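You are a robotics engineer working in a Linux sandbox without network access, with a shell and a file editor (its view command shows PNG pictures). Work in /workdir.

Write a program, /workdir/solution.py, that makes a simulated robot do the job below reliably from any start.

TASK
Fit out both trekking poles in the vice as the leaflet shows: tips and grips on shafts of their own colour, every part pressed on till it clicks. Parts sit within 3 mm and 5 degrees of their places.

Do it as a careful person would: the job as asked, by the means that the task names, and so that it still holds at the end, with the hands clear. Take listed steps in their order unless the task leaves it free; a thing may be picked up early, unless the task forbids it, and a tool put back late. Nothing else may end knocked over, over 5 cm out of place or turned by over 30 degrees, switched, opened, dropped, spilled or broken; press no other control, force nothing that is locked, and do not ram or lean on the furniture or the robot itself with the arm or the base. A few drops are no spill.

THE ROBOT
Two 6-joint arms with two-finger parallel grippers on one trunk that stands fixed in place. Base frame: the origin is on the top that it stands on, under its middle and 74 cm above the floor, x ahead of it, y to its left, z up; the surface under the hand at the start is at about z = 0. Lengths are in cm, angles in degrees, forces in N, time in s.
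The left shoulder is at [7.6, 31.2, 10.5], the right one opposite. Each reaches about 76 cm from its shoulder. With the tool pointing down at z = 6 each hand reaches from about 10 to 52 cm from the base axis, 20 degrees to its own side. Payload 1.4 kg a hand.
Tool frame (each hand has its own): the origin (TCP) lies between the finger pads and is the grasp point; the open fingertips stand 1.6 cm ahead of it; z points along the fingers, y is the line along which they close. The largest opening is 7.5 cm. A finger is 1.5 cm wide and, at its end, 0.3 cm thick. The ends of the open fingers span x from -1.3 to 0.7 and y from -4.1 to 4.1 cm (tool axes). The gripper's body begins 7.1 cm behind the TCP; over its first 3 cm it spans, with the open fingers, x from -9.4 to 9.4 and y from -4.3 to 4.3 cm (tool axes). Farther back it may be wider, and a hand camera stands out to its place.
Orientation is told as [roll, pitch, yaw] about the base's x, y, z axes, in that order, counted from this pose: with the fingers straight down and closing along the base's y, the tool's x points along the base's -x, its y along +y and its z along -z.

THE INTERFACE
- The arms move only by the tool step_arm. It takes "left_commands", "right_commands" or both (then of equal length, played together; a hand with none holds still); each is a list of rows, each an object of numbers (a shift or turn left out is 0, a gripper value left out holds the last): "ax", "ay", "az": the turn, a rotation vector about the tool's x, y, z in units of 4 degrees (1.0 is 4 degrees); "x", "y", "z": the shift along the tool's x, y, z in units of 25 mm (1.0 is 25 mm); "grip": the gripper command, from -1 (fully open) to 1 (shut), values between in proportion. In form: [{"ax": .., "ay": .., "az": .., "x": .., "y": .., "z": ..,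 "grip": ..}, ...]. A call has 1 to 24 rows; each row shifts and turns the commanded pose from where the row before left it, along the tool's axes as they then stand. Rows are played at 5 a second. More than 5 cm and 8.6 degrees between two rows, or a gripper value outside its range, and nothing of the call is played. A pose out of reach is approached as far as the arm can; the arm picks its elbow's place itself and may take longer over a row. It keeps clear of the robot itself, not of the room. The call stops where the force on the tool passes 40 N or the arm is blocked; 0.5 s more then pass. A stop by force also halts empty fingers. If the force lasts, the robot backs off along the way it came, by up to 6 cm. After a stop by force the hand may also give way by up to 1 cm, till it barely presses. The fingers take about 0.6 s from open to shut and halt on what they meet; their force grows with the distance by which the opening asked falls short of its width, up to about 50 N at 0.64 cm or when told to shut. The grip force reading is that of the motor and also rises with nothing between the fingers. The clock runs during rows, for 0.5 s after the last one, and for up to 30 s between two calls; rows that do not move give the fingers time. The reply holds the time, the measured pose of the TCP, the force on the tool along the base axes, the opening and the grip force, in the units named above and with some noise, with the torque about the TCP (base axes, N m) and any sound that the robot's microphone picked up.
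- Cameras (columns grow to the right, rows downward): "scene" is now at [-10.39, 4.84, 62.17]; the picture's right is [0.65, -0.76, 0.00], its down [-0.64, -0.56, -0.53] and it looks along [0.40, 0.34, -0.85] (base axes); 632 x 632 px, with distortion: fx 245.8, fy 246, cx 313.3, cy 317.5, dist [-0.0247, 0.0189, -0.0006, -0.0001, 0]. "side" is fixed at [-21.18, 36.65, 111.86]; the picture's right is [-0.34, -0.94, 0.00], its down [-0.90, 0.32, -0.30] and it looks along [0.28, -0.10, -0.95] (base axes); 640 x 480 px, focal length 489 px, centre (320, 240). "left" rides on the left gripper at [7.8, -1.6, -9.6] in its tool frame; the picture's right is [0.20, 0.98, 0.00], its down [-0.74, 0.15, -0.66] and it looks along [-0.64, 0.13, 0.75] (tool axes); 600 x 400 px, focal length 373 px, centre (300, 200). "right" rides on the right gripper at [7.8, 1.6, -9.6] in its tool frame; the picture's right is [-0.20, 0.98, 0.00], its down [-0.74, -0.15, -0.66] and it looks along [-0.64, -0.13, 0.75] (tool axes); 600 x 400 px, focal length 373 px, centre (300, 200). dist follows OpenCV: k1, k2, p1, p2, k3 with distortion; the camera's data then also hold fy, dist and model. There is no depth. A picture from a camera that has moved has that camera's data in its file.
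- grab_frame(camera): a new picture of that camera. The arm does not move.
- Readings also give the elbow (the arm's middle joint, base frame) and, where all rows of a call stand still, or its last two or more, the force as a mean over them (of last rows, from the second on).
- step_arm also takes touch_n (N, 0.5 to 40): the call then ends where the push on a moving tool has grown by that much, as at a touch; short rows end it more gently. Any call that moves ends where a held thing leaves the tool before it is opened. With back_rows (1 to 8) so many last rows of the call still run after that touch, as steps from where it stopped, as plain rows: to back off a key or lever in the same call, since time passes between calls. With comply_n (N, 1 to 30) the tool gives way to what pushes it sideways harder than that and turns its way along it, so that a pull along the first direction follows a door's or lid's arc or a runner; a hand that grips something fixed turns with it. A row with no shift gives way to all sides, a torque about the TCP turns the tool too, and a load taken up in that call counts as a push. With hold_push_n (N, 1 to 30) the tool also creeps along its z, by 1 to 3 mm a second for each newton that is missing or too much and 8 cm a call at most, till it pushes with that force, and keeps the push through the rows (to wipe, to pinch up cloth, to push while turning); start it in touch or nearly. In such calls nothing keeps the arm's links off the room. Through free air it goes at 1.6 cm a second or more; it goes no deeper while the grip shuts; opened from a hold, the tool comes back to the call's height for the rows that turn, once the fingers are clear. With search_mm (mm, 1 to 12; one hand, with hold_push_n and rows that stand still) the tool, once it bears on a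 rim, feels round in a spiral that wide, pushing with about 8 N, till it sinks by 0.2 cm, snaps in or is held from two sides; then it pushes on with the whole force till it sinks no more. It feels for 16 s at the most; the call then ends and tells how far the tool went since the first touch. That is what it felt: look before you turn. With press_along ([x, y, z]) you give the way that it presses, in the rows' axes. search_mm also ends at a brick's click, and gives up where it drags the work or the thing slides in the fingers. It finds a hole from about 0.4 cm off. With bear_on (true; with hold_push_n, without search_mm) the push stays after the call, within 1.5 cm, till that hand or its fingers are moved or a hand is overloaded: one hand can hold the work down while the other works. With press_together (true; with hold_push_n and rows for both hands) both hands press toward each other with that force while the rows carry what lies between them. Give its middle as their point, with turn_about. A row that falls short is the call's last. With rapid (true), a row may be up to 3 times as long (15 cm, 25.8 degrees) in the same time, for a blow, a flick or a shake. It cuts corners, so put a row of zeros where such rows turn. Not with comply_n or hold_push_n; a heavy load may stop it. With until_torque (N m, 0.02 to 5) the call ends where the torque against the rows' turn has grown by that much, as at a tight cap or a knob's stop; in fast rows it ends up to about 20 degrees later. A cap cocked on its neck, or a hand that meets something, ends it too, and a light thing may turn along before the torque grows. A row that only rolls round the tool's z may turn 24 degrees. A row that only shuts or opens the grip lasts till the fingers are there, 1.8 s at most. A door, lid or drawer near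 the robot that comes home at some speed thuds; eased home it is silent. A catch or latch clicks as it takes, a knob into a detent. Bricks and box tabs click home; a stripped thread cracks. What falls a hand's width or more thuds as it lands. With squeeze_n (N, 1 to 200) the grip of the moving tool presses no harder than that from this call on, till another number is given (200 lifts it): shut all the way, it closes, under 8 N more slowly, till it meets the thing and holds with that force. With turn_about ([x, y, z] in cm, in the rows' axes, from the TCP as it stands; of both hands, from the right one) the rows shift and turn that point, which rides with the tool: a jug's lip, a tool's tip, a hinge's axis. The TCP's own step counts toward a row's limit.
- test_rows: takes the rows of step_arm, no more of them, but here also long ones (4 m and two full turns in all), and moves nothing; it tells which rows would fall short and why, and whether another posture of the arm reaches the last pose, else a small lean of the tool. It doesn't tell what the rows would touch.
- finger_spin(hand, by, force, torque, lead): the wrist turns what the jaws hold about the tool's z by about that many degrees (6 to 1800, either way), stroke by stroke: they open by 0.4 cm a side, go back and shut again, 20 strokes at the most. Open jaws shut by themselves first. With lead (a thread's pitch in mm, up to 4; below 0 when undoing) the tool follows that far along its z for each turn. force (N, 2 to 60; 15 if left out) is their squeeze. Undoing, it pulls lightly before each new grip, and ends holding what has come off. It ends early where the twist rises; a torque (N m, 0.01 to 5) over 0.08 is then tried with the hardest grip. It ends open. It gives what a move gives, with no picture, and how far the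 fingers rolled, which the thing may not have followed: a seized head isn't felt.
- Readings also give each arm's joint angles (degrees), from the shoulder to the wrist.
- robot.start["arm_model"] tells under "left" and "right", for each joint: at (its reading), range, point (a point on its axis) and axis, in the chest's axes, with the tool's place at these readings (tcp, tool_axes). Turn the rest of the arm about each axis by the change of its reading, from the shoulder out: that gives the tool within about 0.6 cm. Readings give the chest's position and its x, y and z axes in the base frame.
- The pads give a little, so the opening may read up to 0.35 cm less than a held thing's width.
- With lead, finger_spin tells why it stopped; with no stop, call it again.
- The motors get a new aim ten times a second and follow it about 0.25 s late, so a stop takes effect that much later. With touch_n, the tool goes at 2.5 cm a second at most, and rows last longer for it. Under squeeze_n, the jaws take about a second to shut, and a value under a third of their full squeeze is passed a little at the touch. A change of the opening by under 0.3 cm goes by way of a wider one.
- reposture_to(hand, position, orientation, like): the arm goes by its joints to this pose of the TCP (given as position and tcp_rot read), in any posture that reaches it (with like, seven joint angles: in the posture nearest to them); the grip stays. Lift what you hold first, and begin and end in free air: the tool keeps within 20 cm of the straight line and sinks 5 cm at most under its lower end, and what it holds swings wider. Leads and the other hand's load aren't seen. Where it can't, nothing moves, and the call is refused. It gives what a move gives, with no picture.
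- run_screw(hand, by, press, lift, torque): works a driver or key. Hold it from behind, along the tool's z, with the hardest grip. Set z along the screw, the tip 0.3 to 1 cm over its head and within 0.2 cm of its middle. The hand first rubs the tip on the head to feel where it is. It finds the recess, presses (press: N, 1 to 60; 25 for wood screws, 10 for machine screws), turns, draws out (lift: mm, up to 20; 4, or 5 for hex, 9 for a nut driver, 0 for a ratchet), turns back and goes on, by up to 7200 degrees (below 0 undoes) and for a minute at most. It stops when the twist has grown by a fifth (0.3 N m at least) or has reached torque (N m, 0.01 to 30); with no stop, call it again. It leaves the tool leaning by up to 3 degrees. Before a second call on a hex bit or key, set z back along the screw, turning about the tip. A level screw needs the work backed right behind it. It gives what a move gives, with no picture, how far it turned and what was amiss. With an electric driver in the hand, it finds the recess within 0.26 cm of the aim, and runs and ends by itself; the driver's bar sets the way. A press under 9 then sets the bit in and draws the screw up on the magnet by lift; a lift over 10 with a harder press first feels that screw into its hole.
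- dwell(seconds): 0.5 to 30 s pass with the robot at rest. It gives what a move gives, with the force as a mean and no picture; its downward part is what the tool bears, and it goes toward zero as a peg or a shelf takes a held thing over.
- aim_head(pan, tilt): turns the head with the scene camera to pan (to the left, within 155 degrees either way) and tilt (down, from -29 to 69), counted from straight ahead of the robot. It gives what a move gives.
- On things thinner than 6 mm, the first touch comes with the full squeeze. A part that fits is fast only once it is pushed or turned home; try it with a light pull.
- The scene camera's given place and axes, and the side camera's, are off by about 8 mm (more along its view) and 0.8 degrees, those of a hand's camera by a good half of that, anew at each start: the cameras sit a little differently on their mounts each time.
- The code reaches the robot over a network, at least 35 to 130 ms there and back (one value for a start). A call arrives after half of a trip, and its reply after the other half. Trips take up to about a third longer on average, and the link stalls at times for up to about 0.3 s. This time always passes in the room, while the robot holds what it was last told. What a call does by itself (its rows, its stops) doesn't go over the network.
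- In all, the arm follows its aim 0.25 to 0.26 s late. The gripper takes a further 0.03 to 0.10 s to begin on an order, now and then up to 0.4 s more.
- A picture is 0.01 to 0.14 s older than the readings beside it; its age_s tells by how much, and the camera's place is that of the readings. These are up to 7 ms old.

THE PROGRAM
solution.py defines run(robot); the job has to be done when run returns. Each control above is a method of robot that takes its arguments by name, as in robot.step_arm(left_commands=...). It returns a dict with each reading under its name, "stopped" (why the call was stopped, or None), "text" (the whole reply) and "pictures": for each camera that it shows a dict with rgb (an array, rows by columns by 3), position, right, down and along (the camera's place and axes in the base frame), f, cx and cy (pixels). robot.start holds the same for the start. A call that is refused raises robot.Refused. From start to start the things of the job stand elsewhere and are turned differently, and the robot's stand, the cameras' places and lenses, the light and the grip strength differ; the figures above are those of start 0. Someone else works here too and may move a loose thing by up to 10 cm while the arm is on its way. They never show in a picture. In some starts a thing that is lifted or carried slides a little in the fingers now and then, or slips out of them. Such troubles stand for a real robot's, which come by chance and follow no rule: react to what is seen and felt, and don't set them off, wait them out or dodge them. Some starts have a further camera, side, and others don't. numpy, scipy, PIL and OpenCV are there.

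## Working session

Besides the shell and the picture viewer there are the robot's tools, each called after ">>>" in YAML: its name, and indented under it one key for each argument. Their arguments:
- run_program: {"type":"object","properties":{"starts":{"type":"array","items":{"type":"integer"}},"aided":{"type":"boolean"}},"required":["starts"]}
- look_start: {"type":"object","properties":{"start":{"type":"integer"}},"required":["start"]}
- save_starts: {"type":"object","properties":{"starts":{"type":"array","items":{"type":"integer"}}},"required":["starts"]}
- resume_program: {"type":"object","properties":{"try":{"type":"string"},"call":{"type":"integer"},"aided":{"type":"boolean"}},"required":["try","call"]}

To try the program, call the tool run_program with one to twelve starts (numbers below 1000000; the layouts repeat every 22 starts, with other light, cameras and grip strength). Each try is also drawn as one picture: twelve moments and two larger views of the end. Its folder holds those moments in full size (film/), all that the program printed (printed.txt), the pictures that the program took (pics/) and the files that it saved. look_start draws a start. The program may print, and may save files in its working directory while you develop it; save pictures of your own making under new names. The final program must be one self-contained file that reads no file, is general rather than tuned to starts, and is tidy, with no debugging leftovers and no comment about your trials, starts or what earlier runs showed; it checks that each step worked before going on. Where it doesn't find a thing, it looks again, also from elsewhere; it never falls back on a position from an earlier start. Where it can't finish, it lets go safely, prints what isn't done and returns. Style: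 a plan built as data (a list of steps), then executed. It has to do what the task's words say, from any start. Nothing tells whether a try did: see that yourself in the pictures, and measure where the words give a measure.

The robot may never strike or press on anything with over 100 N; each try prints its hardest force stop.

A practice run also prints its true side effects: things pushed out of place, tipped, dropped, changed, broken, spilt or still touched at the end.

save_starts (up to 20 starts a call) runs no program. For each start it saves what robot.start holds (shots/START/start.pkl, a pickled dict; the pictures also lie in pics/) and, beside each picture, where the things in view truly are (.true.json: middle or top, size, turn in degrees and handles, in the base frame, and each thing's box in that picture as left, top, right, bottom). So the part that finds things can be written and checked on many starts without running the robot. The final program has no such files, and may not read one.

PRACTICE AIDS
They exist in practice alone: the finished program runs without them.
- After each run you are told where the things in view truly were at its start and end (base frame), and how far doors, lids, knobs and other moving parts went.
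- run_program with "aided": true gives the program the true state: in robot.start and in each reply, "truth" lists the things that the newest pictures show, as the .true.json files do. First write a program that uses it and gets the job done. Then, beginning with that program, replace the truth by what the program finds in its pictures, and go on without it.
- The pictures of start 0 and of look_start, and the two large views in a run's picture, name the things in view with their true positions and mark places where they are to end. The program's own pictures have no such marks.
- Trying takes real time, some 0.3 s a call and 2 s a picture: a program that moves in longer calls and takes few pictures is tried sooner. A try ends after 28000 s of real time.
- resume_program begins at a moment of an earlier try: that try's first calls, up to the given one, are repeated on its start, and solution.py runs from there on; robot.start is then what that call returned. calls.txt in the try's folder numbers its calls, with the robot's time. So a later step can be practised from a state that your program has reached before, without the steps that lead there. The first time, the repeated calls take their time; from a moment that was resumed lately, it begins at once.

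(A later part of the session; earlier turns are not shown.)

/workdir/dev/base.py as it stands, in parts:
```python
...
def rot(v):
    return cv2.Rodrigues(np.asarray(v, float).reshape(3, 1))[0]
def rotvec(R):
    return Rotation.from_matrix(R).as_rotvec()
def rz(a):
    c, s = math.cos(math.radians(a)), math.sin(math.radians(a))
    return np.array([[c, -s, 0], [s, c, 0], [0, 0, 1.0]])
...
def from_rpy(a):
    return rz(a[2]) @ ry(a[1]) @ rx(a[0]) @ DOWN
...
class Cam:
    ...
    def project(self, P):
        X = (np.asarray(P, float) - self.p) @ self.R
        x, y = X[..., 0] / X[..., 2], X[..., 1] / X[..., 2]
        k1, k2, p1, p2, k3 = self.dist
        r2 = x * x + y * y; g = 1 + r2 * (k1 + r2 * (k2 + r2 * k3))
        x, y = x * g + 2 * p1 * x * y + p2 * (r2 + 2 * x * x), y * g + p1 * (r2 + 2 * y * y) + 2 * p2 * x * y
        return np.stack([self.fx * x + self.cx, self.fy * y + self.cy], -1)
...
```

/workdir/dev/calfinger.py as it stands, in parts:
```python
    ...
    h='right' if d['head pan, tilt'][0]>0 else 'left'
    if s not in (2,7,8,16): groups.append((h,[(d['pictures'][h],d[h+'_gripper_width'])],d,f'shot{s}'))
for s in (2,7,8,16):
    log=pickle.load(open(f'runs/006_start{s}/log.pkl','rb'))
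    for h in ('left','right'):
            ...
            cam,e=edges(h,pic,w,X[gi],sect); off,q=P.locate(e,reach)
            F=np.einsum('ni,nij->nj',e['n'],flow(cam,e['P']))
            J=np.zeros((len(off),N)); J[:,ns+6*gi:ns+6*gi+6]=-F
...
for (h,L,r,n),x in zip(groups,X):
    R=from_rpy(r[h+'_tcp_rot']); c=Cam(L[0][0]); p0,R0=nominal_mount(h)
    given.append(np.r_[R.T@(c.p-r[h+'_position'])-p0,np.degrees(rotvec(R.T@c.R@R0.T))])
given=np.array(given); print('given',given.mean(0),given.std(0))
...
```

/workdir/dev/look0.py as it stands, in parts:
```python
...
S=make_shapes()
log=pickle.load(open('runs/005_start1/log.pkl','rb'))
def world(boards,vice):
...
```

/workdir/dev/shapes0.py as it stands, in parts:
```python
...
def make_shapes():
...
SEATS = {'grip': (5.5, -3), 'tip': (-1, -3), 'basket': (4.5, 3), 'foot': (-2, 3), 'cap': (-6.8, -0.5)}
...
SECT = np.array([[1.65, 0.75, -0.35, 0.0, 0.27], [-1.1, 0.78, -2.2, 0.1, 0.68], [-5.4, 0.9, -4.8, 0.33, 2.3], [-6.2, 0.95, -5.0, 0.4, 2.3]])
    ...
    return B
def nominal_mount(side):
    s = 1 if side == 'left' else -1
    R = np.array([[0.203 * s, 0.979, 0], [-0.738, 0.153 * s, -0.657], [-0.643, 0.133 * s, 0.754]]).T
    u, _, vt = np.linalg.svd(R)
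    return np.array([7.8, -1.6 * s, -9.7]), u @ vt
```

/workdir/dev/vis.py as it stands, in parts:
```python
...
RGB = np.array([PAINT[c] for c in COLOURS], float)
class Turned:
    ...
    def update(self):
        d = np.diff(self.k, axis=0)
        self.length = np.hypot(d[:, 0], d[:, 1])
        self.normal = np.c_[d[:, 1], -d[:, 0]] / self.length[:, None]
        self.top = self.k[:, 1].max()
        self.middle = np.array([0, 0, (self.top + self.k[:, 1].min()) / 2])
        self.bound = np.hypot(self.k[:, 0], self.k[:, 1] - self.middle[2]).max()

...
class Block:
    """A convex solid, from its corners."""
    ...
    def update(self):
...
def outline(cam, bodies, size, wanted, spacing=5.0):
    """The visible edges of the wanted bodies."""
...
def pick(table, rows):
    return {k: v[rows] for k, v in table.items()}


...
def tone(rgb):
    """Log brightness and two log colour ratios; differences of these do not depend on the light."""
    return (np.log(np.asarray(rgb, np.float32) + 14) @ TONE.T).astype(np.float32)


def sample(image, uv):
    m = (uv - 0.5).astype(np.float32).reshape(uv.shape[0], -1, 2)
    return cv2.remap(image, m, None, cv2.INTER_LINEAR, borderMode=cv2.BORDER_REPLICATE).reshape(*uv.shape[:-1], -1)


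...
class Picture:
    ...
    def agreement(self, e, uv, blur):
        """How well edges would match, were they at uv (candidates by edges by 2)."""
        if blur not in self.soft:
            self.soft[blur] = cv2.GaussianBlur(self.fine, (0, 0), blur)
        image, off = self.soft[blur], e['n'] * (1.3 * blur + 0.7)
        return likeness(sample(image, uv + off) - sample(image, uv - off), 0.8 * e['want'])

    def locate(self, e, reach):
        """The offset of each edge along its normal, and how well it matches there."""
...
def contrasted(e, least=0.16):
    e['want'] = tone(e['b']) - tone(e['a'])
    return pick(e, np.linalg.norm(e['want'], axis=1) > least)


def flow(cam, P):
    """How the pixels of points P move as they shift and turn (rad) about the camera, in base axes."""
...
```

View /workdir/dev/m0.png

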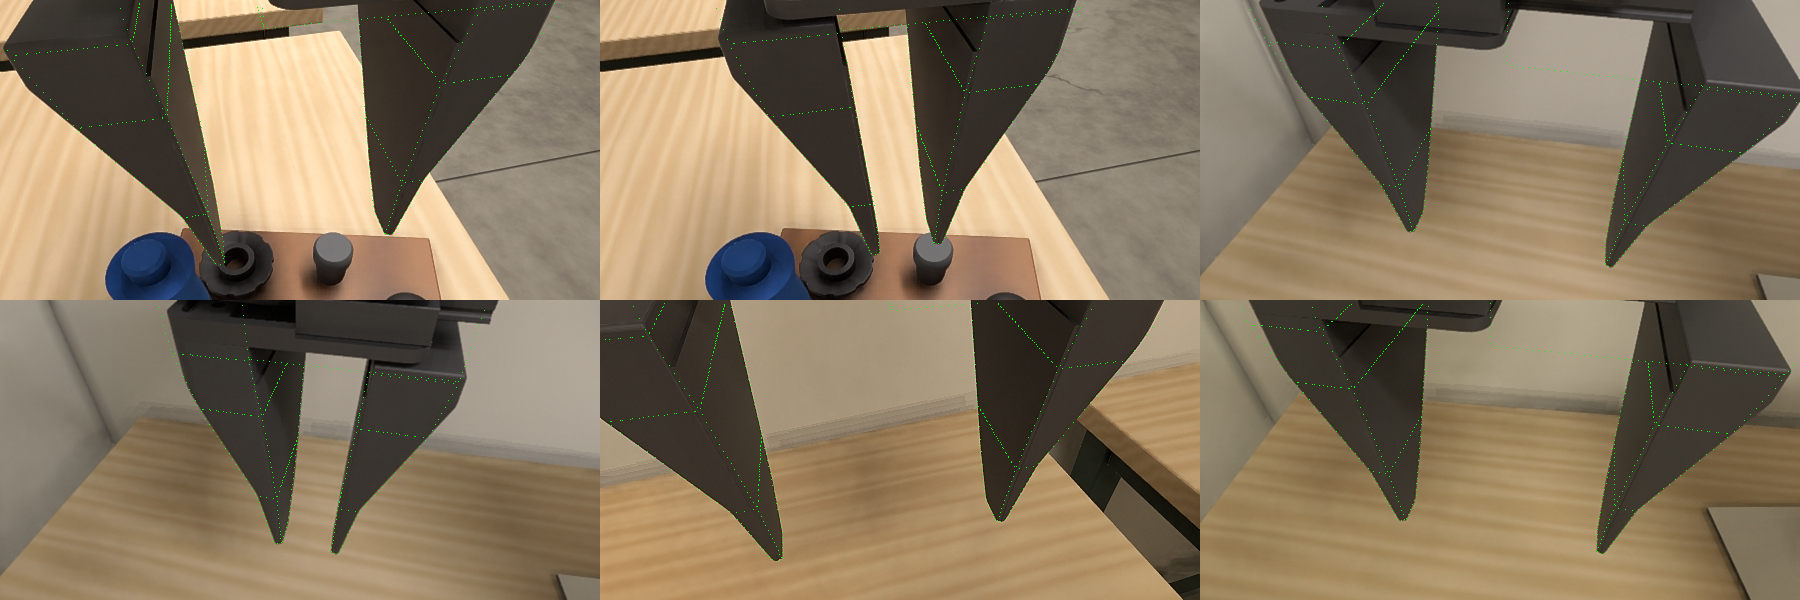

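```bash
cd /workdir; cat > dev/tones.py <<'E'
import pickle,json,glob
exec(open('dev/base.py').read()); exec(open('dev/vis.py').read()); exec(open('dev/shapes0.py').read())
np.set_printoptions(precision=2,suppress=True,linewidth=200)
import collections
acc=collections.defaultdict(list)
for s in range(40):
    d=pickle.load(open(f'shots/{s}/start.pkl','rb')); pic=d['pictures']['scene']; cam=Cam(pic); T=Picture(pic['rgb']).fine
    g=np.array([(x,y,0) for x in np.arange(0,36,1.5) for y in np.arange(-55,55,1.5)]); uv=cam.project(g); uv=uv[((uv>0)&(uv<632)).all(1)]
    t=sample(T,uv[:,None])[:,0]; ref=np.median(t,0)
    for k in range(5): ref=t[np.linalg.norm(t-ref,axis=1)<0.15].mean(0)
    acc['ref'].append(ref)
    far='right' if d['head pan, tilt'][0]>0 else 'left'
    for t in json.load(open(f'shots/{s}/pics/000_scene.true.json'))['things']:
        if t['name']==far+' peg board':
            R=rz(t['yaw']+90); P=np.array([(x,y,1) for x in np.arange(-8,8.1,1) for y in np.arange(-5,5.1,1)])@R.T+[*t['centre'][:2],0]
            acc['board'].append(np.median(sample(T,cam.project(P)[:,None])[:,0],0)-ref)
        if t['name']==('blue' if far=='right' else 'red')+' pole grip':
            x0,y0,x1,y1=t['box']; v=T[y0:y1,x0:x1].reshape(-1,3)-ref; k=-v[:,1] if far=='right' else v[:,2]
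            acc[t['name']].append(np.median(v[k>np.percentile(k,70)],0))
        if t['name']=='leaflet':
            R=rz(t['yaw']+90); P=np.array([(-9.6+z*0.6,y,z) for z in np.arange(2,24,2) for y in np.arange(-19,19,2)])@R.T+[*t['centre'][:2],0]
            v=sample(T,cam.project(P)[:,None])[:,0]-ref
            acc['paper'].append(np.median(v[v[:,0]>np.median(v[:,0])],0))
    sg=1 if far=='right' else -1
    P=np.array([(x,sg*y,3) for x in np.arange(13,20,.5) for y in np.arange(10,22,1)]); v=sample(T,cam.project(P)[:,None])[:,0]-ref; v=v[(v[:,1]<-.25)&(v[:,1]>-.9)]
    acc['vice'].append(np.median(v,0))
for k,v in acc.items(): print(k,len(v),np.mean(v,0),np.std(v,0),np.min(v,0),np.max(v,0))
print(tone(RGB)-tone(RGB[0]))
E
python3 dev/tones.py
```

```text
ref 40 [ 4.42  0.29 -0.05] [0.12 0.04 0.01] [ 4.14  0.17 -0.07] [ 4.62  0.37 -0.03]
blue pole grip 19 [-0.58 -0.98  0.04] [0.02 0.01 0.  ] [-0.63 -0.99  0.04] [-0.54 -0.97  0.05]
paper 38 [ 0.21 -0.19  0.03] [0.06 0.01 0.  ] [ 0.07 -0.2   0.03] [ 0.34 -0.17  0.04]
board 40 [-0.64  0.16  0.05] [0.04 0.03 0.  ] [-0.71  0.11  0.04] [-0.58  0.22  0.06]
vice 40 [-0.5  -0.35  0.04] [0.03 0.01 0.  ] [-0.57 -0.36  0.04] [-0.44 -0.33  0.05]
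red pole grip 21 [-0.66  0.64  0.47] [0.03 0.01 0.  ] [-0.73  0.62  0.46] [-0.6   0.65  0.48]
[[ 0.    0.    0.  ]
 [-0.52  0.25  0.05]
 [-0.38 -0.46  0.07]
 [-1.19 -0.45  0.08]
 [-0.77  0.71  0.58]
 [-0.53 -1.23  0.04]
 [ 0.08 -0.26  0.05]
 [-1.15 -0.33  0.08]
 [-0.57 -0.34  0.07]
 [-0.8  -0.28  0.07]
 [-1.24 -0.3   0.22]]
```

```bash
cd /workdir; cat > dev/coarse.py <<'E'

SHADES = {'table': (0, 0, 0), 'board': (-0.62, 0.18, 0.05), 'vice': (-0.5, -0.35, 0.04), 'red': (-0.66, 0.6, 0.44),
          'blue': (-0.58, -0.92, 0.04), 'paper': (0.2, -0.19, 0.03), 'dark': (-1.15, -0.27, 0.05)}
CELL = 0.5
AREA = (-22.0, 68.0, -88.0, 88.0)


def table_tone(tones):
    """The tone of the table top, as the mode of tones seen where the table should be."""
    wood = tones[(tones[:, 1] > 0.12) & (tones[:, 2] < 0.0)]
    ref = np.median(wood if len(wood) > 20 else tones, 0)
    for _ in range(4):
        near = tones[np.linalg.norm((tones - ref) * [0.5, 1, 1], axis=1) < 0.09]
        ref = near.mean(0) if len(near) else ref
    return ref


def classify(tones, ref):
    """Maps of 0 or 1, one for each shade."""
    d = np.stack([(((tones - ref - np.float32(s)) * np.float32([0.45, 1, 1])) ** 2).sum(-1) for s in SHADES.values()])
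    label = d.argmin(0)
    return {name: ((label == i) & (d[i] < (0.45 if name in ('red', 'blue') else 0.17) ** 2)).astype(np.float32)
            for i, name in enumerate(SHADES)}


def grid(xs, ys):
    return np.array([(x, y) for x in xs for y in ys], float)


def stencil(kind):
    """What a thing looks like from afar: [(shade, height, points on that level, weight)]."""
    if kind == 'vice':
        return [('vice', 3, grid((-1.8, 1.8), np.arange(-16, 17, 2)), 1.5),
                ('table', 0, grid((7,), np.arange(-16, 17, 2)), 0.5),
                ('red', 3.6, grid((0,), (13.5, 4.5)), 1.0), ('blue', 3.6, grid((0,), (-13.5, -4.5)), 1.0)]
    if kind == 'leaflet':
        across = np.arange(-20, 21, 2.5)
        return [('paper', z, grid((-9.6 + 0.55 * z,), across), 0.4) for z in (1, 4, 8, 13, 19, 25)] + \
               [('table', 0, grid((-11,), across), 1.0)] + \
               [('table', z, grid((-9.6 + 0.55 * z,), (-22.5, 22.5)), 0.2) for z in (1, 4, 8)]
    side = 1 if kind == 'red' else -1
    seat = {k: np.array([(x, y * side)]) for k, (x, y) in SEATS.items()}
    rim = np.r_[grid((-8.7, 8.7), np.arange(-5.7, 6, 1.9)), grid(np.arange(-7, 8, 2), (-5.7, 5.7))]
    return [('board', 1, rim, 2.0), ('board', 1, grid((-4.5, 1.5), (-4, 0, 4)), 0.5), ('table', 0.5, rim * (1.22, 1.32), 1.0),
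            ('dark', 2, np.r_[seat['cap'], seat['basket']], 0.4), (kind, 2.5, seat['tip'], 0.3)] + \
           [(kind, z, seat['grip'], 0.2) for z in (3, 6, 9, 12)]


def find_from_afar(cam, picture, kinds):
    """For each kind the best fitting (x, y, yaw) on the table, and its score from 0 to 1."""
    xs, ys = np.arange(AREA[0], AREA[1], CELL), np.arange(AREA[2], AREA[3], CELL)
    plane = np.stack(np.meshgrid(xs, ys, indexing='ij'), -1)
    level = lambda z: cam.project(np.dstack([plane, np.full(plane.shape[:2], z)]))
    uv = level(0)[(plane[..., 0] > 0) & (plane[..., 0] < 36) & (abs(plane[..., 1]) < 55)][::7]
    uv = uv[(uv > 0).all(1) & (uv < picture.size[::-1]).all(1)]
    shades = classify(picture.fine, table_tone(sample(picture.fine, uv[:, None])[:, 0]))
    pad, found = round(26 / CELL), {}
    for kind in kinds:
        layers = []
        for shade, z, points, weight in stencil(kind):
            flat = cv2.remap(shades[shade], (level(z) - 0.5).astype(np.float32), None, cv2.INTER_LINEAR)
            layers.append((np.pad(cv2.GaussianBlur(flat, (0, 0), 0.8), pad) * weight / len(points), points))
        best = (-1,)
        for yaw in np.arange(-180, 180, 4) if kind in ('red', 'blue') else np.arange(-40, 41, 1.5):
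            score = np.zeros(plane.shape[:2], np.float32)
            for flat, points in layers:
                for i, j in np.rint(points @ rz(yaw)[:2, :2].T / CELL).astype(int) + pad:
                    score += flat[i:i + len(xs), j:j + len(ys)]
            i, j = np.unravel_index(score.argmax(), score.shape)
            best = max(best, (score[i, j], xs[i], ys[j], yaw))
        found[kind] = np.array(best[1:], float), best[0] / sum(s[3] for s in stencil(kind))
    return found
E
cat > dev/t_coarse.py <<'E'
import pickle,json,glob,time
for f in ('base','vis','shapes0','coarse'): exec(open(f'dev/{f}.py').read())
np.set_printoptions(precision=1,suppress=True,linewidth=200)
out={}
for s in range(40):
    d=pickle.load(open(f'shots/{s}/start.pkl','rb')); pic=d['pictures']['scene']; t=time.time()
    F=find_from_afar(Cam(pic),Picture(pic['rgb']),['vice','red','blue','leaflet'])
    th={t['name']:t for f in glob.glob(f'shots/{s}/pics/*.true.json') for t in json.load(open(f))['things']}
    row=f"{s:2d} vice {F['vice'][0]} {F['vice'][1]:.2f}"
    out[s]={'vice':F['vice'][0]}
    for k,n in (('red','left peg board'),('blue','right peg board'),('leaflet','leaflet')):
        if n in th:
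            tr=np.r_[th[n]['centre'][:2],th[n]['yaw']+90]; row+=f" | {k} {F[k][0]-tr} {F[k][1]:.2f}"; out[s][k]=tr
        else: out[s][k]=F[k][0]
    print(row,f'{time.time()-t:.1f}')
pickle.dump(out,open('dev/layouts.pkl','wb'))
E
python3 dev/t_coarse.py
```

```text
 0 vice [16.  23.  -2.5] 0.72 | red [ 0.1  2.  -1. ] 0.65 | blue [-0.2 -0.7 -4. ] 0.85 | leaflet [ 1.3 -5.7  1. ] 0.81 1.4
 1 vice [ 13.5 -16.    0.5] 0.79 | red [-1.6  1.   0. ] 0.86 | blue [-8.5 59.5  4. ] 0.63 | leaflet [-1.9  0.2 -2. ] 0.94 1.5
 2 vice [16.5 22.  -2.5] 0.65 | red [ 0.8 -1.6  1. ] 0.78 | blue [ 0.7 -1.  -3. ] 0.86 | leaflet [ 0.7 -3.3  0. ] 0.77 1.7
 3 vice [ 15.5 -15.5   0.5] 0.82 | red [0.  1.8 1. ] 0.86 | blue [ 7.1 66.3  7. ] 0.63 | leaflet [20.7 46.  19. ] 0.74 1.5
 4 vice [16.  23.5 -1. ] 0.69 | red [-0.2  1.1  4. ] 0.71 | blue [ 0.5  0.5 -2. ] 0.86 | leaflet [0.2 0.5 1.5] 0.84 1.5
 5 vice [ 16.  -18.    0.5] 0.75 | red [ 0.1 -0.8  1. ] 0.83 | blue [  9.8  58.3 -38. ] 0.61 | leaflet [ 0.4 -0.4 -0.5] 0.72 1.5
 6 vice [ 14.5 -16.5   0.5] 0.85 | red [-1.3  0.3 -2. ] 0.87 | blue [ 7.6 62.   2. ] 0.64 1.4
 7 vice [ 15.5 -16.5   0.5] 0.74 | red [-0.7  0.1  1. ] 0.86 | blue [-0.3  1.   0. ] 0.65 | leaflet [20.9 43.3  5. ] 0.75 1.2
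 8 vice [15.  23.  -2.5] 0.66 | red [-0.8  0.4  6. ] 0.76 | blue [-1.3  0.3 -2. ] 0.84 | leaflet [-0.8 -0.3  0. ] 0.81 1.2
 9 vice [14.5 21.  -1. ] 0.71 | red [-1.3 -1.2  2. ] 0.62 | blue [-1.  -1.9 -1. ] 0.87 | leaflet [-0.9 -2.6  2. ] 0.79 1.4
10 vice [16.5 23.5 -1. ] 0.66 | red [0.5 0.6 0. ] 0.74 | blue [ 0.8  1.1 -2. ] 0.83 | leaflet [ 1.8 -4.8 -0.5] 0.81 1.5
11 vice [15.5 22.  -2.5] 0.68 | red [ 0.4 -1.4  3. ] 0.82 | blue [-0.2 -1.1 -1. ] 0.86 | leaflet [ 0.4 -2.2 -0.5] 0.90 1.4
12 vice [15.5 23.  -1. ] 0.70 | red [-0.1 -0.1  1. ] 0.81 | blue [-0.3  0.5 -1. ] 0.85 | leaflet [-0.3  0.5  2. ] 0.82 1.6
13 vice [14.5 23.   0.5] 0.65 | red [-0.8 -0.5  2. ] 0.75 | blue [-0.8  0.4  0. ] 0.86 | leaflet [ 15.9 -41.2   6.5] 0.76 1.4
14 vice [ 17.5 -26.5   2. ] 0.53 | red [ 1.9  0.3 -2. ] 0.86 | blue [1.3 1.5 0. ] 0.75 | leaflet [20.7 45.1 16.5] 0.76 1.3
15 vice [ 17.  -18.    0.5] 0.83 | red [ 1.9 -0.7  0. ] 0.85 | blue [ 1.  -1.7 -9. ] 0.64 | leaflet [ 2.  -1.5 -1. ] 0.77 1.1
16 vice [ 15.5 -16.5  -1. ] 0.70 | red [ 0.7  0.4 -3. ] 0.86 | blue [-0.7  1.8 -4. ] 0.72 | leaflet [ 0.4  0.1 -4. ] 0.89 1.4
17 vice [ 15.  -16.5   0.5] 0.77 | red [-0.8  0.4  2. ] 0.83 | blue [ 4.5 64.  -4. ] 0.62 | leaflet [-0.5  0.6  1. ] 0.83 1.3
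18 vice [ 16.5 -17.5   0.5] 0.80 | red [ 0.9 -0.3  2. ] 0.81 | blue [  2.2  62.9 -18. ] 0.58 | leaflet [ 1.2 -0.9 -1. ] 0.94 1.6
19 vice [16.  23.  -2.5] 0.67 | red [0.4 0.8 2. ] 0.80 | blue [ 0.5 -0.5 -1. ] 0.86 | leaflet [ 18.  -40.4  19. ] 0.75 1.4
20 vice [ 15.5 -27.5   0.5] 0.59 | red [-0.6 -1.4 -1. ] 0.84 | blue [-0.6  1.2 -3. ] 0.65 | leaflet [-0.9  4.2 -3. ] 0.74 1.6
21 vice [ 17.  -16.    0.5] 0.75 | red [1.4 2.  2. ] 0.86 | blue [ 0.6  0.9 -6. ] 0.65 | leaflet [1.3 1.9 0.5] 0.84 1.7
22 vice [16.5 22.5  0.5] 0.70 | red [ 0.1 -0.5  7. ] 0.64 | blue [ 0.8 -0.2 -4. ] 0.84 | leaflet [ 1.8 -8.2  2.5] 0.80 1.5
23 vice [ 15. -16.  -1.] 0.84 | red [-0.6  1.  -4. ] 0.86 | blue [-7. 60.  4.] 0.64 | leaflet [ 0.1  0.7 -2. ] 0.92 1.4
24 vice [15.5 23.  -2.5] 0.70 | red [ 0.8 -0.1  1. ] 0.77 | blue [-0.8  1.   1. ] 0.84 | leaflet [-0.3 -3.3 -1.5] 0.76 1.6
25 vice [ 14.5 -16.5   0.5] 0.77 | red [-1.5 -0.2  1. ] 0.85 | blue [ 5.6 64.3  7. ] 0.64 | leaflet [20.7 43.  13. ] 0.74 1.6
26 vice [15.5 23.5 -1. ] 0.69 | red [-0.2  1.1  0. ] 0.71 | blue [-0.5  1.  -2. ] 0.83 | leaflet [-0.3  0.5  1.5] 0.85 1.6
27 vice [ 17.  -17.    0.5] 0.81 | red [1.1 0.2 1. ] 0.84 | blue [ 10.8  59.8 -38. ] 0.61 | leaflet [ 0.9  1.6 -3.5] 0.73 1.5
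28 vice [ 16.  -18.5   0.5] 0.83 | red [ 0.2 -1.7 -2. ] 0.86 | blue [ 9.1 60.   2. ] 0.64 1.3
29 vice [ 16.  -16.    0.5] 0.79 | red [0.3 0.6 1. ] 0.88 | blue [0.7 1.5 0. ] 0.63 | leaflet [22.4 43.8  5. ] 0.72 1.5
30 vice [14.  22.   0.5] 0.71 | red [-1.8 -1.1  6. ] 0.76 | blue [-1.3 -0.2  2. ] 0.83 | leaflet [-1.8 -1.3  1.5] 0.81 1.3
31 vice [17.5 23.5 -2.5] 0.67 | red [2.2 0.3 2. ] 0.73 | blue [ 1.5  0.6 -1. ] 0.86 | leaflet [ 2.1 -0.6 -1. ] 0.79 1.1
32 vice [16.  22.5 -1. ] 0.71 | red [ 0.5 -0.9 -4. ] 0.73 | blue [ 0.3  0.1 -2. ] 0.82 | leaflet [ 1.3 -6.3 -0.5] 0.80 1.3
33 vice [16.  22.  -2.5] 0.66 | red [ 0.4 -2.4  7. ] 0.82 | blue [ 0.3 -0.1 -1. ] 0.84 | leaflet [ 0.4 -1.2 -0.5] 0.89 1.5
34 vice [15.  22.5  0.5] 0.70 | red [-0.6 -0.6  1. ] 0.82 | blue [-0.3  0.  -1. ] 0.85 | leaflet [-0.8  0.   2. ] 0.81 1.5
35 vice [16.5 22.5  0.5] 0.63 | red [ 0.7 -0.5  2. ] 0.78 | blue [ 1.2 -0.6  0. ] 0.88 | leaflet [ 17.9 -41.2   9.5] 0.76 1.5
36 vice [ 15.5 -26.    0.5] 0.55 | red [-0.6  0.8  2. ] 0.87 | blue [-0.2  1.   0. ] 0.68 | leaflet [17.2 44.6 24. ] 0.73 1.5
37 vice [ 15.  -18.5   0.5] 0.83 | red [-0.6 -1.7  0. ] 0.85 | blue [ 18.   64.3 -17. ] 0.63 | leaflet [-0.5 -1.5 -1. ] 0.82 1.3
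38 vice [ 16.5 -17.5  -1. ] 0.78 | red [ 1.2 -0.1 -3. ] 0.85 | blue [ 0.3 -0.2 -4. ] 0.73 | leaflet [ 1.4 -0.9  0.5] 0.89 1.2
39 vice [ 15.  -17.5   0.5] 0.81 | red [-0.8 -0.6  2. ] 0.84 | blue [ 4.5 63.5 -4. ] 0.62 | leaflet [-0.5 -0.9 -2. ] 0.83 1.2
```

```bash
cd /workdir; python3 - <<'E'
import re
s=open('dev/shapes0.py').read()
a=s.index('SECT =')
b=s.index('def nominal_mount')
s=s[:a]+'''SECT = np.array([[1.58, 0.69, -0.53, 0.0, 0.28], [-1.03, 0.67, -2.76, 0.065, 0.755], [-4.35, 0.70, -5.84, 0.305, 2.11], [-6.2, 0.9, -6.0, 0.4, 2.3]])
def finger_blocks(sect, sign, side):
    ring = lambda s: [(x, sign * y, s[0]) for x in s[1:3] for y in s[3:5]]
    B = [Block(ring(a) + ring(b), 'finger') for a, b in zip(sect[:-1], sect[1:])]
    if (sign < 0) == (side == 'right'): B.append(box(0.0, 0.95, sign * 2.3, -sign * 3.75, -9.0, -6.15, 'finger'))
    else: B.append(box(-5.0, 0.9, sign * 0.4, sign * 2.3, -7.5, -6.2, 'finger'))
    return B
FING = {side: [(b, sg) for sg in (1, -1) for b in finger_blocks(SECT, sg, side)] for side in ('left', 'right')}
def fingers(side, p, R, w):
    return [(b, p + R[:, 1] * sg * w / 2, R) for b, sg in FING[side]]
'''+s[b:]
open('dev/shapes0.py','w').write(s)
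E
cat > dev/calworld.py <<'E'
import pickle,sys,os,copy
for f in ('base','vis','shapes0'): exec(open(f'dev/{f}.py').read())
np.set_printoptions(precision=3,suppress=True,linewidth=200)
rng=np.random.default_rng(0)
def cem(P,e,J,C,blurs=(5,4,3,2.5,1.5),n=1200):
    mu=np.zeros(len(C)); Ci=np.linalg.inv(C)
    k=rng.permutation(len(J))[:300]; e=pick(e,k); J=J[k]
    for i,blur in enumerate(blurs):
        c=rng.multivariate_normal(mu,C,n*(4 if i==0 else 1))
        sc=P.agreement(e,e['uv']+(c@J.reshape(-1,J.shape[2]).T).reshape(len(c),-1,2),blur).mean(1)-0.004*((c@Ci)*c).sum(1)
        top=c[np.argsort(-sc)[:30]]; mu=top.mean(0); C=np.cov(top.T)*1.6
    return top[:10].mean(0),sc.max()
def fit_mount(h,L):
    Z=np.array([0,0,100.]); x=np.zeros(6); SIG=np.r_[.45,.3,.5,[.005]*3]; p0,R0=nominal_mount(h)
    def edges(pic,w):
        cam=Cam(pic); cam.p=p0+x[:3]+Z; cam.R=rot(x[3:])@R0
        e=outline(cam,fingers(h,Z,np.eye(3),w),(400,600),[0,1,4,5],2.5)
        return cam,contrasted(pick(e,(e['ca']==0)|(e['cb']==0)))
    PP=[Picture(p['rgb']) for p,w in L]
    cam,e=edges(*L[0]); x=cem(PP[0],e,-flow(cam,e['P']),np.diag(SIG**2))[0]
    for reach in (6,4,3,2,2):
        H=np.diag(1/SIG**2); b=-x/SIG**2
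        for (pic,w),P in zip(L,PP):
            cam,e=edges(pic,w); off,q=P.locate(e,reach); J=-np.einsum('ni,nij->nj',e['n'],flow(cam,e['P']))
            W=q/(1+(off/(reach/3))**2)**2; H+=J.T@(J*W[:,None]); b+=J.T@(W*off)
        x=x+np.linalg.solve(H,b)
    return p0+x[:3],rot(x[3:])@R0
class World:
    def __init__(s):
        s.S=make_shapes(); s.stubs=np.array([13.5,4.5,-4.5,-13.5])
        for k in ('tip','grip','thin','thick'): s.S[k,'blue'].k=s.S[k,'red'].k
    def bodies(s,lay):
        S=s.S; B=[]; names=[]
        for c in ('red','blue'):
            x,y,a=lay[c]; p=np.array([x,y,0.]); R=rz(a); B.append((S['board'],p,R)); names.append(('board',c))
            for n,(u,v) in SEATS.items():
                B.append((S.get((n,c)) or S[n],p+R@[u,v if c=='red' else -v,1],R)); names.append((n,c))
        x,y,a=lay['vice']; p=np.array([x,y,0.]); R=rz(a); B.append((S['vice'],p,R)); names.append(('vice','vice'))
        for k,v in zip([('thin','red'),('thick','red'),('thin','blue'),('thick','blue')],s.stubs): B.append((S[k],p+R@[0,v,S['vice'].k[:,2].max()],R)); names.append((k[0],'vice'))
        return B,names
def view(W,run,f):
    cam=Cam(f['pic']); mp,mR=run['mount'][f['h']]; cam.p=f['p']+f['R']@mp; cam.R=f['R']@mR
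    B,names=W.bodies(run['lay']); n=len(B)
    B=B+fingers(f['h'],f['p'],f['R'],f['w'])
    e=outline(cam,B,(400,600),range(n),4)
    if e is None: return cam,None,B,names
    e=contrasted(e)
    fi=COLOURS.index('finger')
    e=pick(e,(e['ca']!=fi)&(e['cb']!=fi)&(np.linalg.norm(e['P']-cam.p,axis=1)<60))
    return cam,e,B,names
def tool_jac(cam,f,e):
    F=-flow(cam,e['P']); d=cam.p-f['p']; T=np.eye(6); T[:3,3:]=-np.array([[0,-d[2],d[1]],[d[2],0,-d[0]],[-d[1],d[0],0]])
    return F@T
def apply(f,d): f['p']=f['p']+d[:3]; f['R']=rot(d[3:])@f['R']
def dev(f): return np.r_[f['p']-f['p0'],rotvec(f['R']@f['R0'].T)]
SIG=np.r_[[.7]*3,[.045]*3]
def track(W,run,f,wide=True):
    P=Picture(f['pic']['rgb'])
    for k,C in enumerate((np.diag(SIG**2),np.diag(SIG**2)/9) if wide else ()):
        cam,e,_,_=view(W,run,f)
        if e is None or len(e['uv'])<80: f['ok']=0; return
        d,sc=cem(P,e,tool_jac(cam,f,e),C,(5,4,3,2.5,1.5)[k:]); apply(f,d)
    for reach in (8,6,4,3,3):
        cam,e,_,_=view(W,run,f)
        if e is None or len(e['uv'])<80: f['ok']=0; return
        off,q=P.locate(e,reach); J=np.einsum('ni,nij->nj',e['n'],tool_jac(cam,f,e)); Wt=q/(1+(off/(reach/2))**2)**2/4
        apply(f,np.linalg.solve(J.T@(J*Wt[:,None])+np.diag(1/SIG**2),J.T@(Wt*off)-dev(f)/SIG**2))
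    f['ok']=float(np.mean((q>.4)&(abs(off)<2))); f['n']=len(q)
def load(path,s):
    log=pickle.load(open(path+'/log.pkl','rb')); lay=pickle.load(open('dev/layouts.pkl','rb'))
    run=dict(name=path,lay=copy.deepcopy(lay[s]),mount={},frames=[])
    run['lay']['vice']=np.array({1:(15.6,-17.3,0),2:(15.8,23,0),7:(15.9,-16.7,0),8:(16,22.8,0),16:(15.2,-17.2,0)}[s],float)
    run['lay0']=copy.deepcopy(run['lay'])
    for h in ('left','right'):
        L=[e for e in log if e['cam']==h and e['tag']=='finger'] or [log[i] for i in ((7,8,1) if h=='right' else (25,26,23))]
        run['mount'][h]=fit_mount(h,[(e['pic'],e['r'][h+'_gripper_width']) for e in L])
    for i,e in enumerate(log):
        h=e['cam']
        if h=='scene' or e['tag']=='finger': continue
        p=np.array(e['r'][h+'_position']); R=from_rpy(e['r'][h+'_tcp_rot'])
        run['frames'].append(dict(i=i,h=h,pic=e['pic'],p=p,R=R,p0=p,R0=R,w=e['r'][h+'_gripper_width'],r=e['r']))
    return run
def draw(W,run,f):
    cam,e,_,_=view(W,run,f); im=f['pic']['rgb'].copy()
    if e is not None:
        off,q=Picture(im).locate(e,3)
        for (u,v),o,qq in zip(e['uv'],off,q): cv2.circle(im,(int(u*16-8),int(v*16-8)),12,(0,255,0) if qq>.4 and abs(o)<1 else (255,0,255),-1,cv2.LINE_AA,4)
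    return np.ascontiguousarray(im[::-1,::-1])
if __name__=='__main__':
    W=World()
    runs=[load('runs/005_start1',1)]+[load(f'runs/006_start{s}',s) for s in (2,7,8,16)]
    for run in runs:
        for f in run['frames']: track(W,run,f)
        print(run['name'],np.array([f['ok'] for f in run['frames']]).round(2))
    pickle.dump((W,runs),open('dev/cal0.pkl','wb'))
E
export OMP_NUM_THREADS=1; time python3 dev/calworld.py
```

```text
runs/005_start1 [0.75 0.67 0.71 0.71 0.67 0.61 0.64 0.   0.   0.   0.56 0.6  0.54 0.58 0.63 0.62 0.62 0.61 0.58 0.52 0.69 0.76 0.57 0.56 0.63 0.7  0.61 0.63 0.72]
runs/006_start2 [0.55 0.57 0.54 0.55 0.54 0.58 0.53 0.59 0.63 0.61 0.61 0.69 0.64 0.65 0.66 0.65 0.59 0.56 0.57 0.6  0.57 0.7  0.71 0.74 0.8  0.81 0.83 0.78 0.75 0.81 0.82]
runs/006_start7 [0.06 0.08 0.05 0.73 0.09 0.71 0.69 0.06 0.09 0.74 0.61 0.64 0.71 0.69 0.66 0.61 0.62 0.7  0.66 0.61 0.56 0.69 0.63 0.73 0.67 0.72 0.62 0.67 0.65 0.73]
runs/006_start8 [0.58 0.6  0.59 0.61 0.58 0.57 0.63 0.65 0.58 0.65 0.62 0.54 0.69 0.64 0.52 0.52 0.62 0.62 0.57 0.6  0.58 0.61 0.65 0.69 0.72 0.8  0.77 0.79 0.84 0.84 0.73]
runs/006_start16 [0.56 0.68 0.64 0.64 0.62 0.63 0.63 0.56 0.64 0.63 0.55 0.61 0.65 0.71 0.57 0.55 0.53 0.5  0.49 0.58 0.59 0.58 0.55 0.59 0.5  0.66 0.54 0.65 0.58 0.6  0.63 0.51 0.65]
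real	2m36.005s
user	2m36.940s
sys	0m17.122s
```

```bash
cd /workdir; cat > dev/bundle.py <<'E'
exec(open('dev/calworld.py').read().split("if __name__")[0])
W,runs=pickle.load(open(sys.argv[1],'rb'))
keys=[('tip','red'),('grip','red'),('thin','red'),('thick','red'),'foot','cap','basket']
def refresh():
    for s in W.S.values(): s.update()
if len(sys.argv)>3: exec(open(sys.argv[3]).read())
off0={}; N=0
for k in keys: off0[k if isinstance(k,str) else k[0]]=N; N+=W.S[k].k.size
OV=N; N+=4; OS=N; N+=4; OB=N; N+=2; NS=N
for run in runs:
    run['o']={}
    for k in ('red','blue','vice'): run['o'][k]=N; N+=3
    for f in run['frames']: f['o']=N; N+=6
K0={k:W.S[k].k.copy() for k in keys}
for it,reach in enumerate((7,6,5,4,3,3,2.5,2,2)):
    H=np.zeros((N,N)); b=np.zeros(N); rs=[]
    for run in runs:
        for f in run['frames']:
            o=f['o']; H[o:o+6,o:o+6]+=np.diag(1/SIG**2); b[o:o+6]-=dev(f)/SIG**2
            if f['ok']<.3: continue
            P=Picture(f['pic']['rgb']); cam,e,B,names=view(W,run,f); off,q=P.locate(e,reach)
            F=np.einsum('ni,nij->nj',e['n'],flow(cam,e['P']))[:,:3]
            J=np.zeros((len(off),NS+15)); J[:,-6:]=np.einsum('ni,nij->nj',e['n'],tool_jac(cam,f,e))
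            for w in np.unique(e['who']):
                m=np.flatnonzero(e['who']==w); nm,grp=names[w]; sh,p,R=B[w]; g=NS+3*('red','blue','vice').index(grp)
                d=e['P'][m,:2]-run['lay'][grp][:2]; J[m,g]=F[m,0]; J[m,g+1]=F[m,1]; J[m,g+2]=np.radians(1)*(F[m,1]*d[:,0]-F[m,0]*d[:,1])
                Fl=F[m]@R; L=e['local'][m]
                if nm in off0:
                    fr=Fl[:,0]*np.cos(e['ka'][m])+Fl[:,1]*np.sin(e['ka'][m])
                    for k,wt in ((e['ki'][m],1-e['kt'][m]),(e['kj'][m],e['kt'][m])):
                        k=k.astype(int); np.add.at(J,(m,off0[nm]+2*k),fr*wt); np.add.at(J,(m,off0[nm]+2*k+1),Fl[:,2]*wt)
                    if grp=='vice': J[m,OS+w-13]=Fl[:,1]; J[m,OV+2]=Fl[:,2]
                elif nm=='vice':
                    mx=sh.k.max(0); J[m,OV]=Fl[:,0]*L[:,0]/mx[0]; J[m,OV+1]=Fl[:,1]*L[:,1]/mx[1]; J[m,OV+2]=Fl[:,2]*L[:,2]/mx[2]
                else:
                    mx=sh.k.max(0); J[m,OB]=Fl[:,0]*L[:,0]/mx[0]; J[m,OB+1]=Fl[:,1]*L[:,1]/mx[1]
            Wt=q/(1+(off/(reach/2))**2)**2/4
            idx=np.r_[np.arange(NS),run['o']['red']+np.arange(9),o+np.arange(6)]
            H[np.ix_(idx,idx)]+=J.T@(J*Wt[:,None]); b[idx]+=J.T@(Wt*off); rs.append(off[q>.4]); f['ok']=float(np.mean((q>.4)&(abs(off)<2)))
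        for k in ('red','blue','vice'):
            o=run['o'][k]; sg=np.array([.04,.04,.3]) if k!='vice' else np.array([3,3,5.])
            H[o:o+3,o:o+3]+=np.diag(1/sg**2); b[o:o+3]-=(run['lay'][k]-run['lay0'][k])/sg**2
    for k in keys:
        nm=k if isinstance(k,str) else k[0]; o=off0[nm]; kk=W.S[k].k; sg=np.full(kk.shape,.12); sg[K0[k]==0]=1e-4
        i=o+np.arange(kk.size); H[i,i]+=1/sg.ravel()**2; b[i]-=(kk-K0[k]).ravel()/sg.ravel()**2
        for j in range(len(kk)-1):
            for a in (0,1):
                d0=K0[k][j+1,a]-K0[k][j,a]; s=1e-4 if abs(d0)<1e-6 else 0.02+0.1*abs(d0)
                i0,i1=o+2*j+a,o+2*j+2+a; r=kk[j+1,a]-kk[j,a]-d0
                H[i0,i0]+=1/s**2; H[i1,i1]+=1/s**2; H[i0,i1]-=1/s**2; H[i1,i0]-=1/s**2; b[i1]-=r/s**2; b[i0]+=r/s**2
    i=np.arange(OV,NS); H[i,i]+=1/.3**2
    H[OS:OS+4,OS:OS+4]+=1e4
    d=np.linalg.solve(H,b)
    for k in keys: kk=W.S[k].k; o=off0[k if isinstance(k,str) else k[0]]; kk+=np.where(K0[k]==0,0,d[o:o+kk.size].reshape(kk.shape))
    v=W.S['vice'].k; v*=1+d[OV:OV+3]/v.max(0); v=W.S['board'].k; v*=1+np.r_[d[OB:OB+2],0]/v.max(0); W.stubs+=d[OS:OS+4]; refresh()
    for run in runs:
        for k in ('red','blue','vice'): run['lay'][k]=run['lay'][k]+d[run['o'][k]:run['o'][k]+3]
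        for f in run['frames']:
            if f['ok']>=.3: apply(f,d[f['o']:f['o']+6])
    rs=np.concatenate(rs); print(reach,len(rs),np.median(abs(rs)).round(3),end=' | ')
print()
for k in keys: print(k,[tuple(a) for a in W.S[k].k.round(2).tolist()])
print('vice',W.S['vice'].k.max(0),W.stubs,'board',W.S['board'].k.max(0))
for run in runs: print(run['lay']['vice'],run['lay']['red']-run['lay0']['red'],run['lay']['blue']-run['lay0']['blue'],np.array([f['ok'] for f in run['frames']]).round(1))
pickle.dump((W,runs),open(sys.argv[2],'wb'))
E
export OMP_NUM_THREADS=1; time python3 dev/bundle.py dev/cal0.pkl dev/cal1.pkl
cat > dev/show.py <<'E'
exec(open('dev/calworld.py').read().split("if __name__")[0])
W,runs=pickle.load(open(sys.argv[1],'rb'))
ims=[draw(W,runs[a],runs[a]['frames'][b]) for a,b in eval(sys.argv[2])]
sc=float(sys.argv[3]); c=int(sys.argv[4])
ims=[cv2.resize(i,None,fx=sc,fy=sc,interpolation=cv2.INTER_CUBIC) for i in ims]
cv2.imwrite('dev/m0.png',np.vstack([np.hstack(ims[i:i+c]) for i in range(0,len(ims),c)])[...,::-1])
E
python3 dev/show.py dev/cal1.pkl "[(0,13),(0,15),(0,2),(2,0),(3,15),(4,17)]" 1.5 2
```

```text
7 53392 0.814 | 6 53639 0.462 | 5 53589 0.37 | 4 53438 0.302 | 3 52809 0.276 | 3 52552 0.263 | 2.5 52078 0.255 | 2 51465 0.245 | 2 51388 0.241 | 
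('tip', 'red') [(0.0, 0.0), (1.13, 0.0), (1.13, 1.11), (0.8, 1.11), (0.8, 2.74), (0.52, 4.67), (0.49, 6.59), (0.22, 6.59), (0.22, 7.16), (0.0, 7.16)]
('grip', 'red') [(0.0, 0.0), (1.7, 0.0), (1.81, 0.19), (1.81, 0.64), (1.46, 1.8), (1.5, 3.41), (1.59, 5.93), (1.54, 7.49), (1.4, 9.44), (1.65, 10.99), (0.79, 10.99), (0.79, 11.78), (0.65, 11.9), (0.0, 11.9)]
('thin', 'red') [(0.0, 0.0), (0.99, 0.0), (0.99, 0.2), (0.59, 0.2), (0.59, 2.57), (0.59, 4.16), (0.46, 4.31), (0.0, 4.31)]
('thick', 'red') [(0.0, 0.0), (1.29, 0.0), (1.29, 0.19), (0.89, 0.19), (0.89, 2.57), (0.89, 4.16), (0.75, 4.3), (0.0, 4.3)]
foot [(0.0, 0.0), (0.93, 0.0), (1.1, 2.19), (1.27, 2.39), (1.27, 3.32), (1.09, 3.61), (0.0, 3.61)]
cap [(0.0, 0.0), (1.65, 0.0), (1.77, 0.26), (1.77, 1.15), (1.58, 1.56), (1.02, 1.86), (0.0, 2.01)]
basket [(0.71, 0.0), (1.17, 0.0), (1.17, 0.79), (2.53, 0.79), (2.53, 1.23), (1.32, 0.93), (1.32, 1.67), (0.84, 1.67), (0.84, 0.0)]
vice [ 2.334 17.929  3.181] [ 13.51    4.499  -4.498 -13.501] board [9.443 6.419 1.   ]
[ 15.961 -17.023   0.089] [-0.034 -0.001 -0.245] [ 0.023 -0.006  0.082] [0.8 0.8 0.8 0.8 0.8 0.8 0.7 0.  0.  0.  0.7 0.7 0.7 0.7 0.8 0.7 0.7 0.8 0.7 0.7 0.8 0.8 0.7 0.6 0.7 0.7 0.8 0.8 0.8]
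[16.012 23.042  0.02 ] [ 0.007 -0.001  0.027] [ 0.001 -0.     0.055] [0.6 0.7 0.7 0.6 0.6 0.7 0.6 0.7 0.8 0.8 0.8 0.7 0.7 0.7 0.8 0.8 0.7 0.7 0.8 0.8 0.8 0.8 0.9 0.8 0.9 0.9 0.9 0.9 0.9 0.9 0.9]
[ 15.914 -16.926   0.109] [-0.012  0.064  0.187] [-0.032  0.015  0.354] [0.1 0.1 0.  0.8 0.1 0.8 0.8 0.1 0.1 0.9 0.8 0.7 0.8 0.7 0.8 0.7 0.7 0.7 0.7 0.7 0.7 0.7 0.7 0.7 0.7 0.8 0.7 0.7 0.7 0.8]
[15.983 22.95  -0.027] [-0.029  0.038  0.158] [-0.011 -0.049  0.35 ] [0.6 0.7 0.7 0.7 0.7 0.7 0.7 0.7 0.7 0.7 0.7 0.7 0.7 0.8 0.7 0.7 0.8 0.7 0.7 0.7 0.7 0.8 0.7 0.8 0.8 0.9 0.9 0.9 0.9 0.9 0.8]
[ 15.966 -17.027   0.031] [ 0.     0.022 -0.332] [-0.017 -0.014 -0.31 ] [0.7 0.8 0.7 0.8 0.7 0.7 0.7 0.7 0.8 0.8 0.8 0.8 0.8 0.7 0.7 0.7 0.7 0.7 0.7 0.7 0.7 0.7 0.7 0.7 0.8 0.8 0.8 0.8 0.7 0.7 0.7 0.7 0.8]
real	0m55.090s
user	0m54.065s
sys	0m0.996s
```

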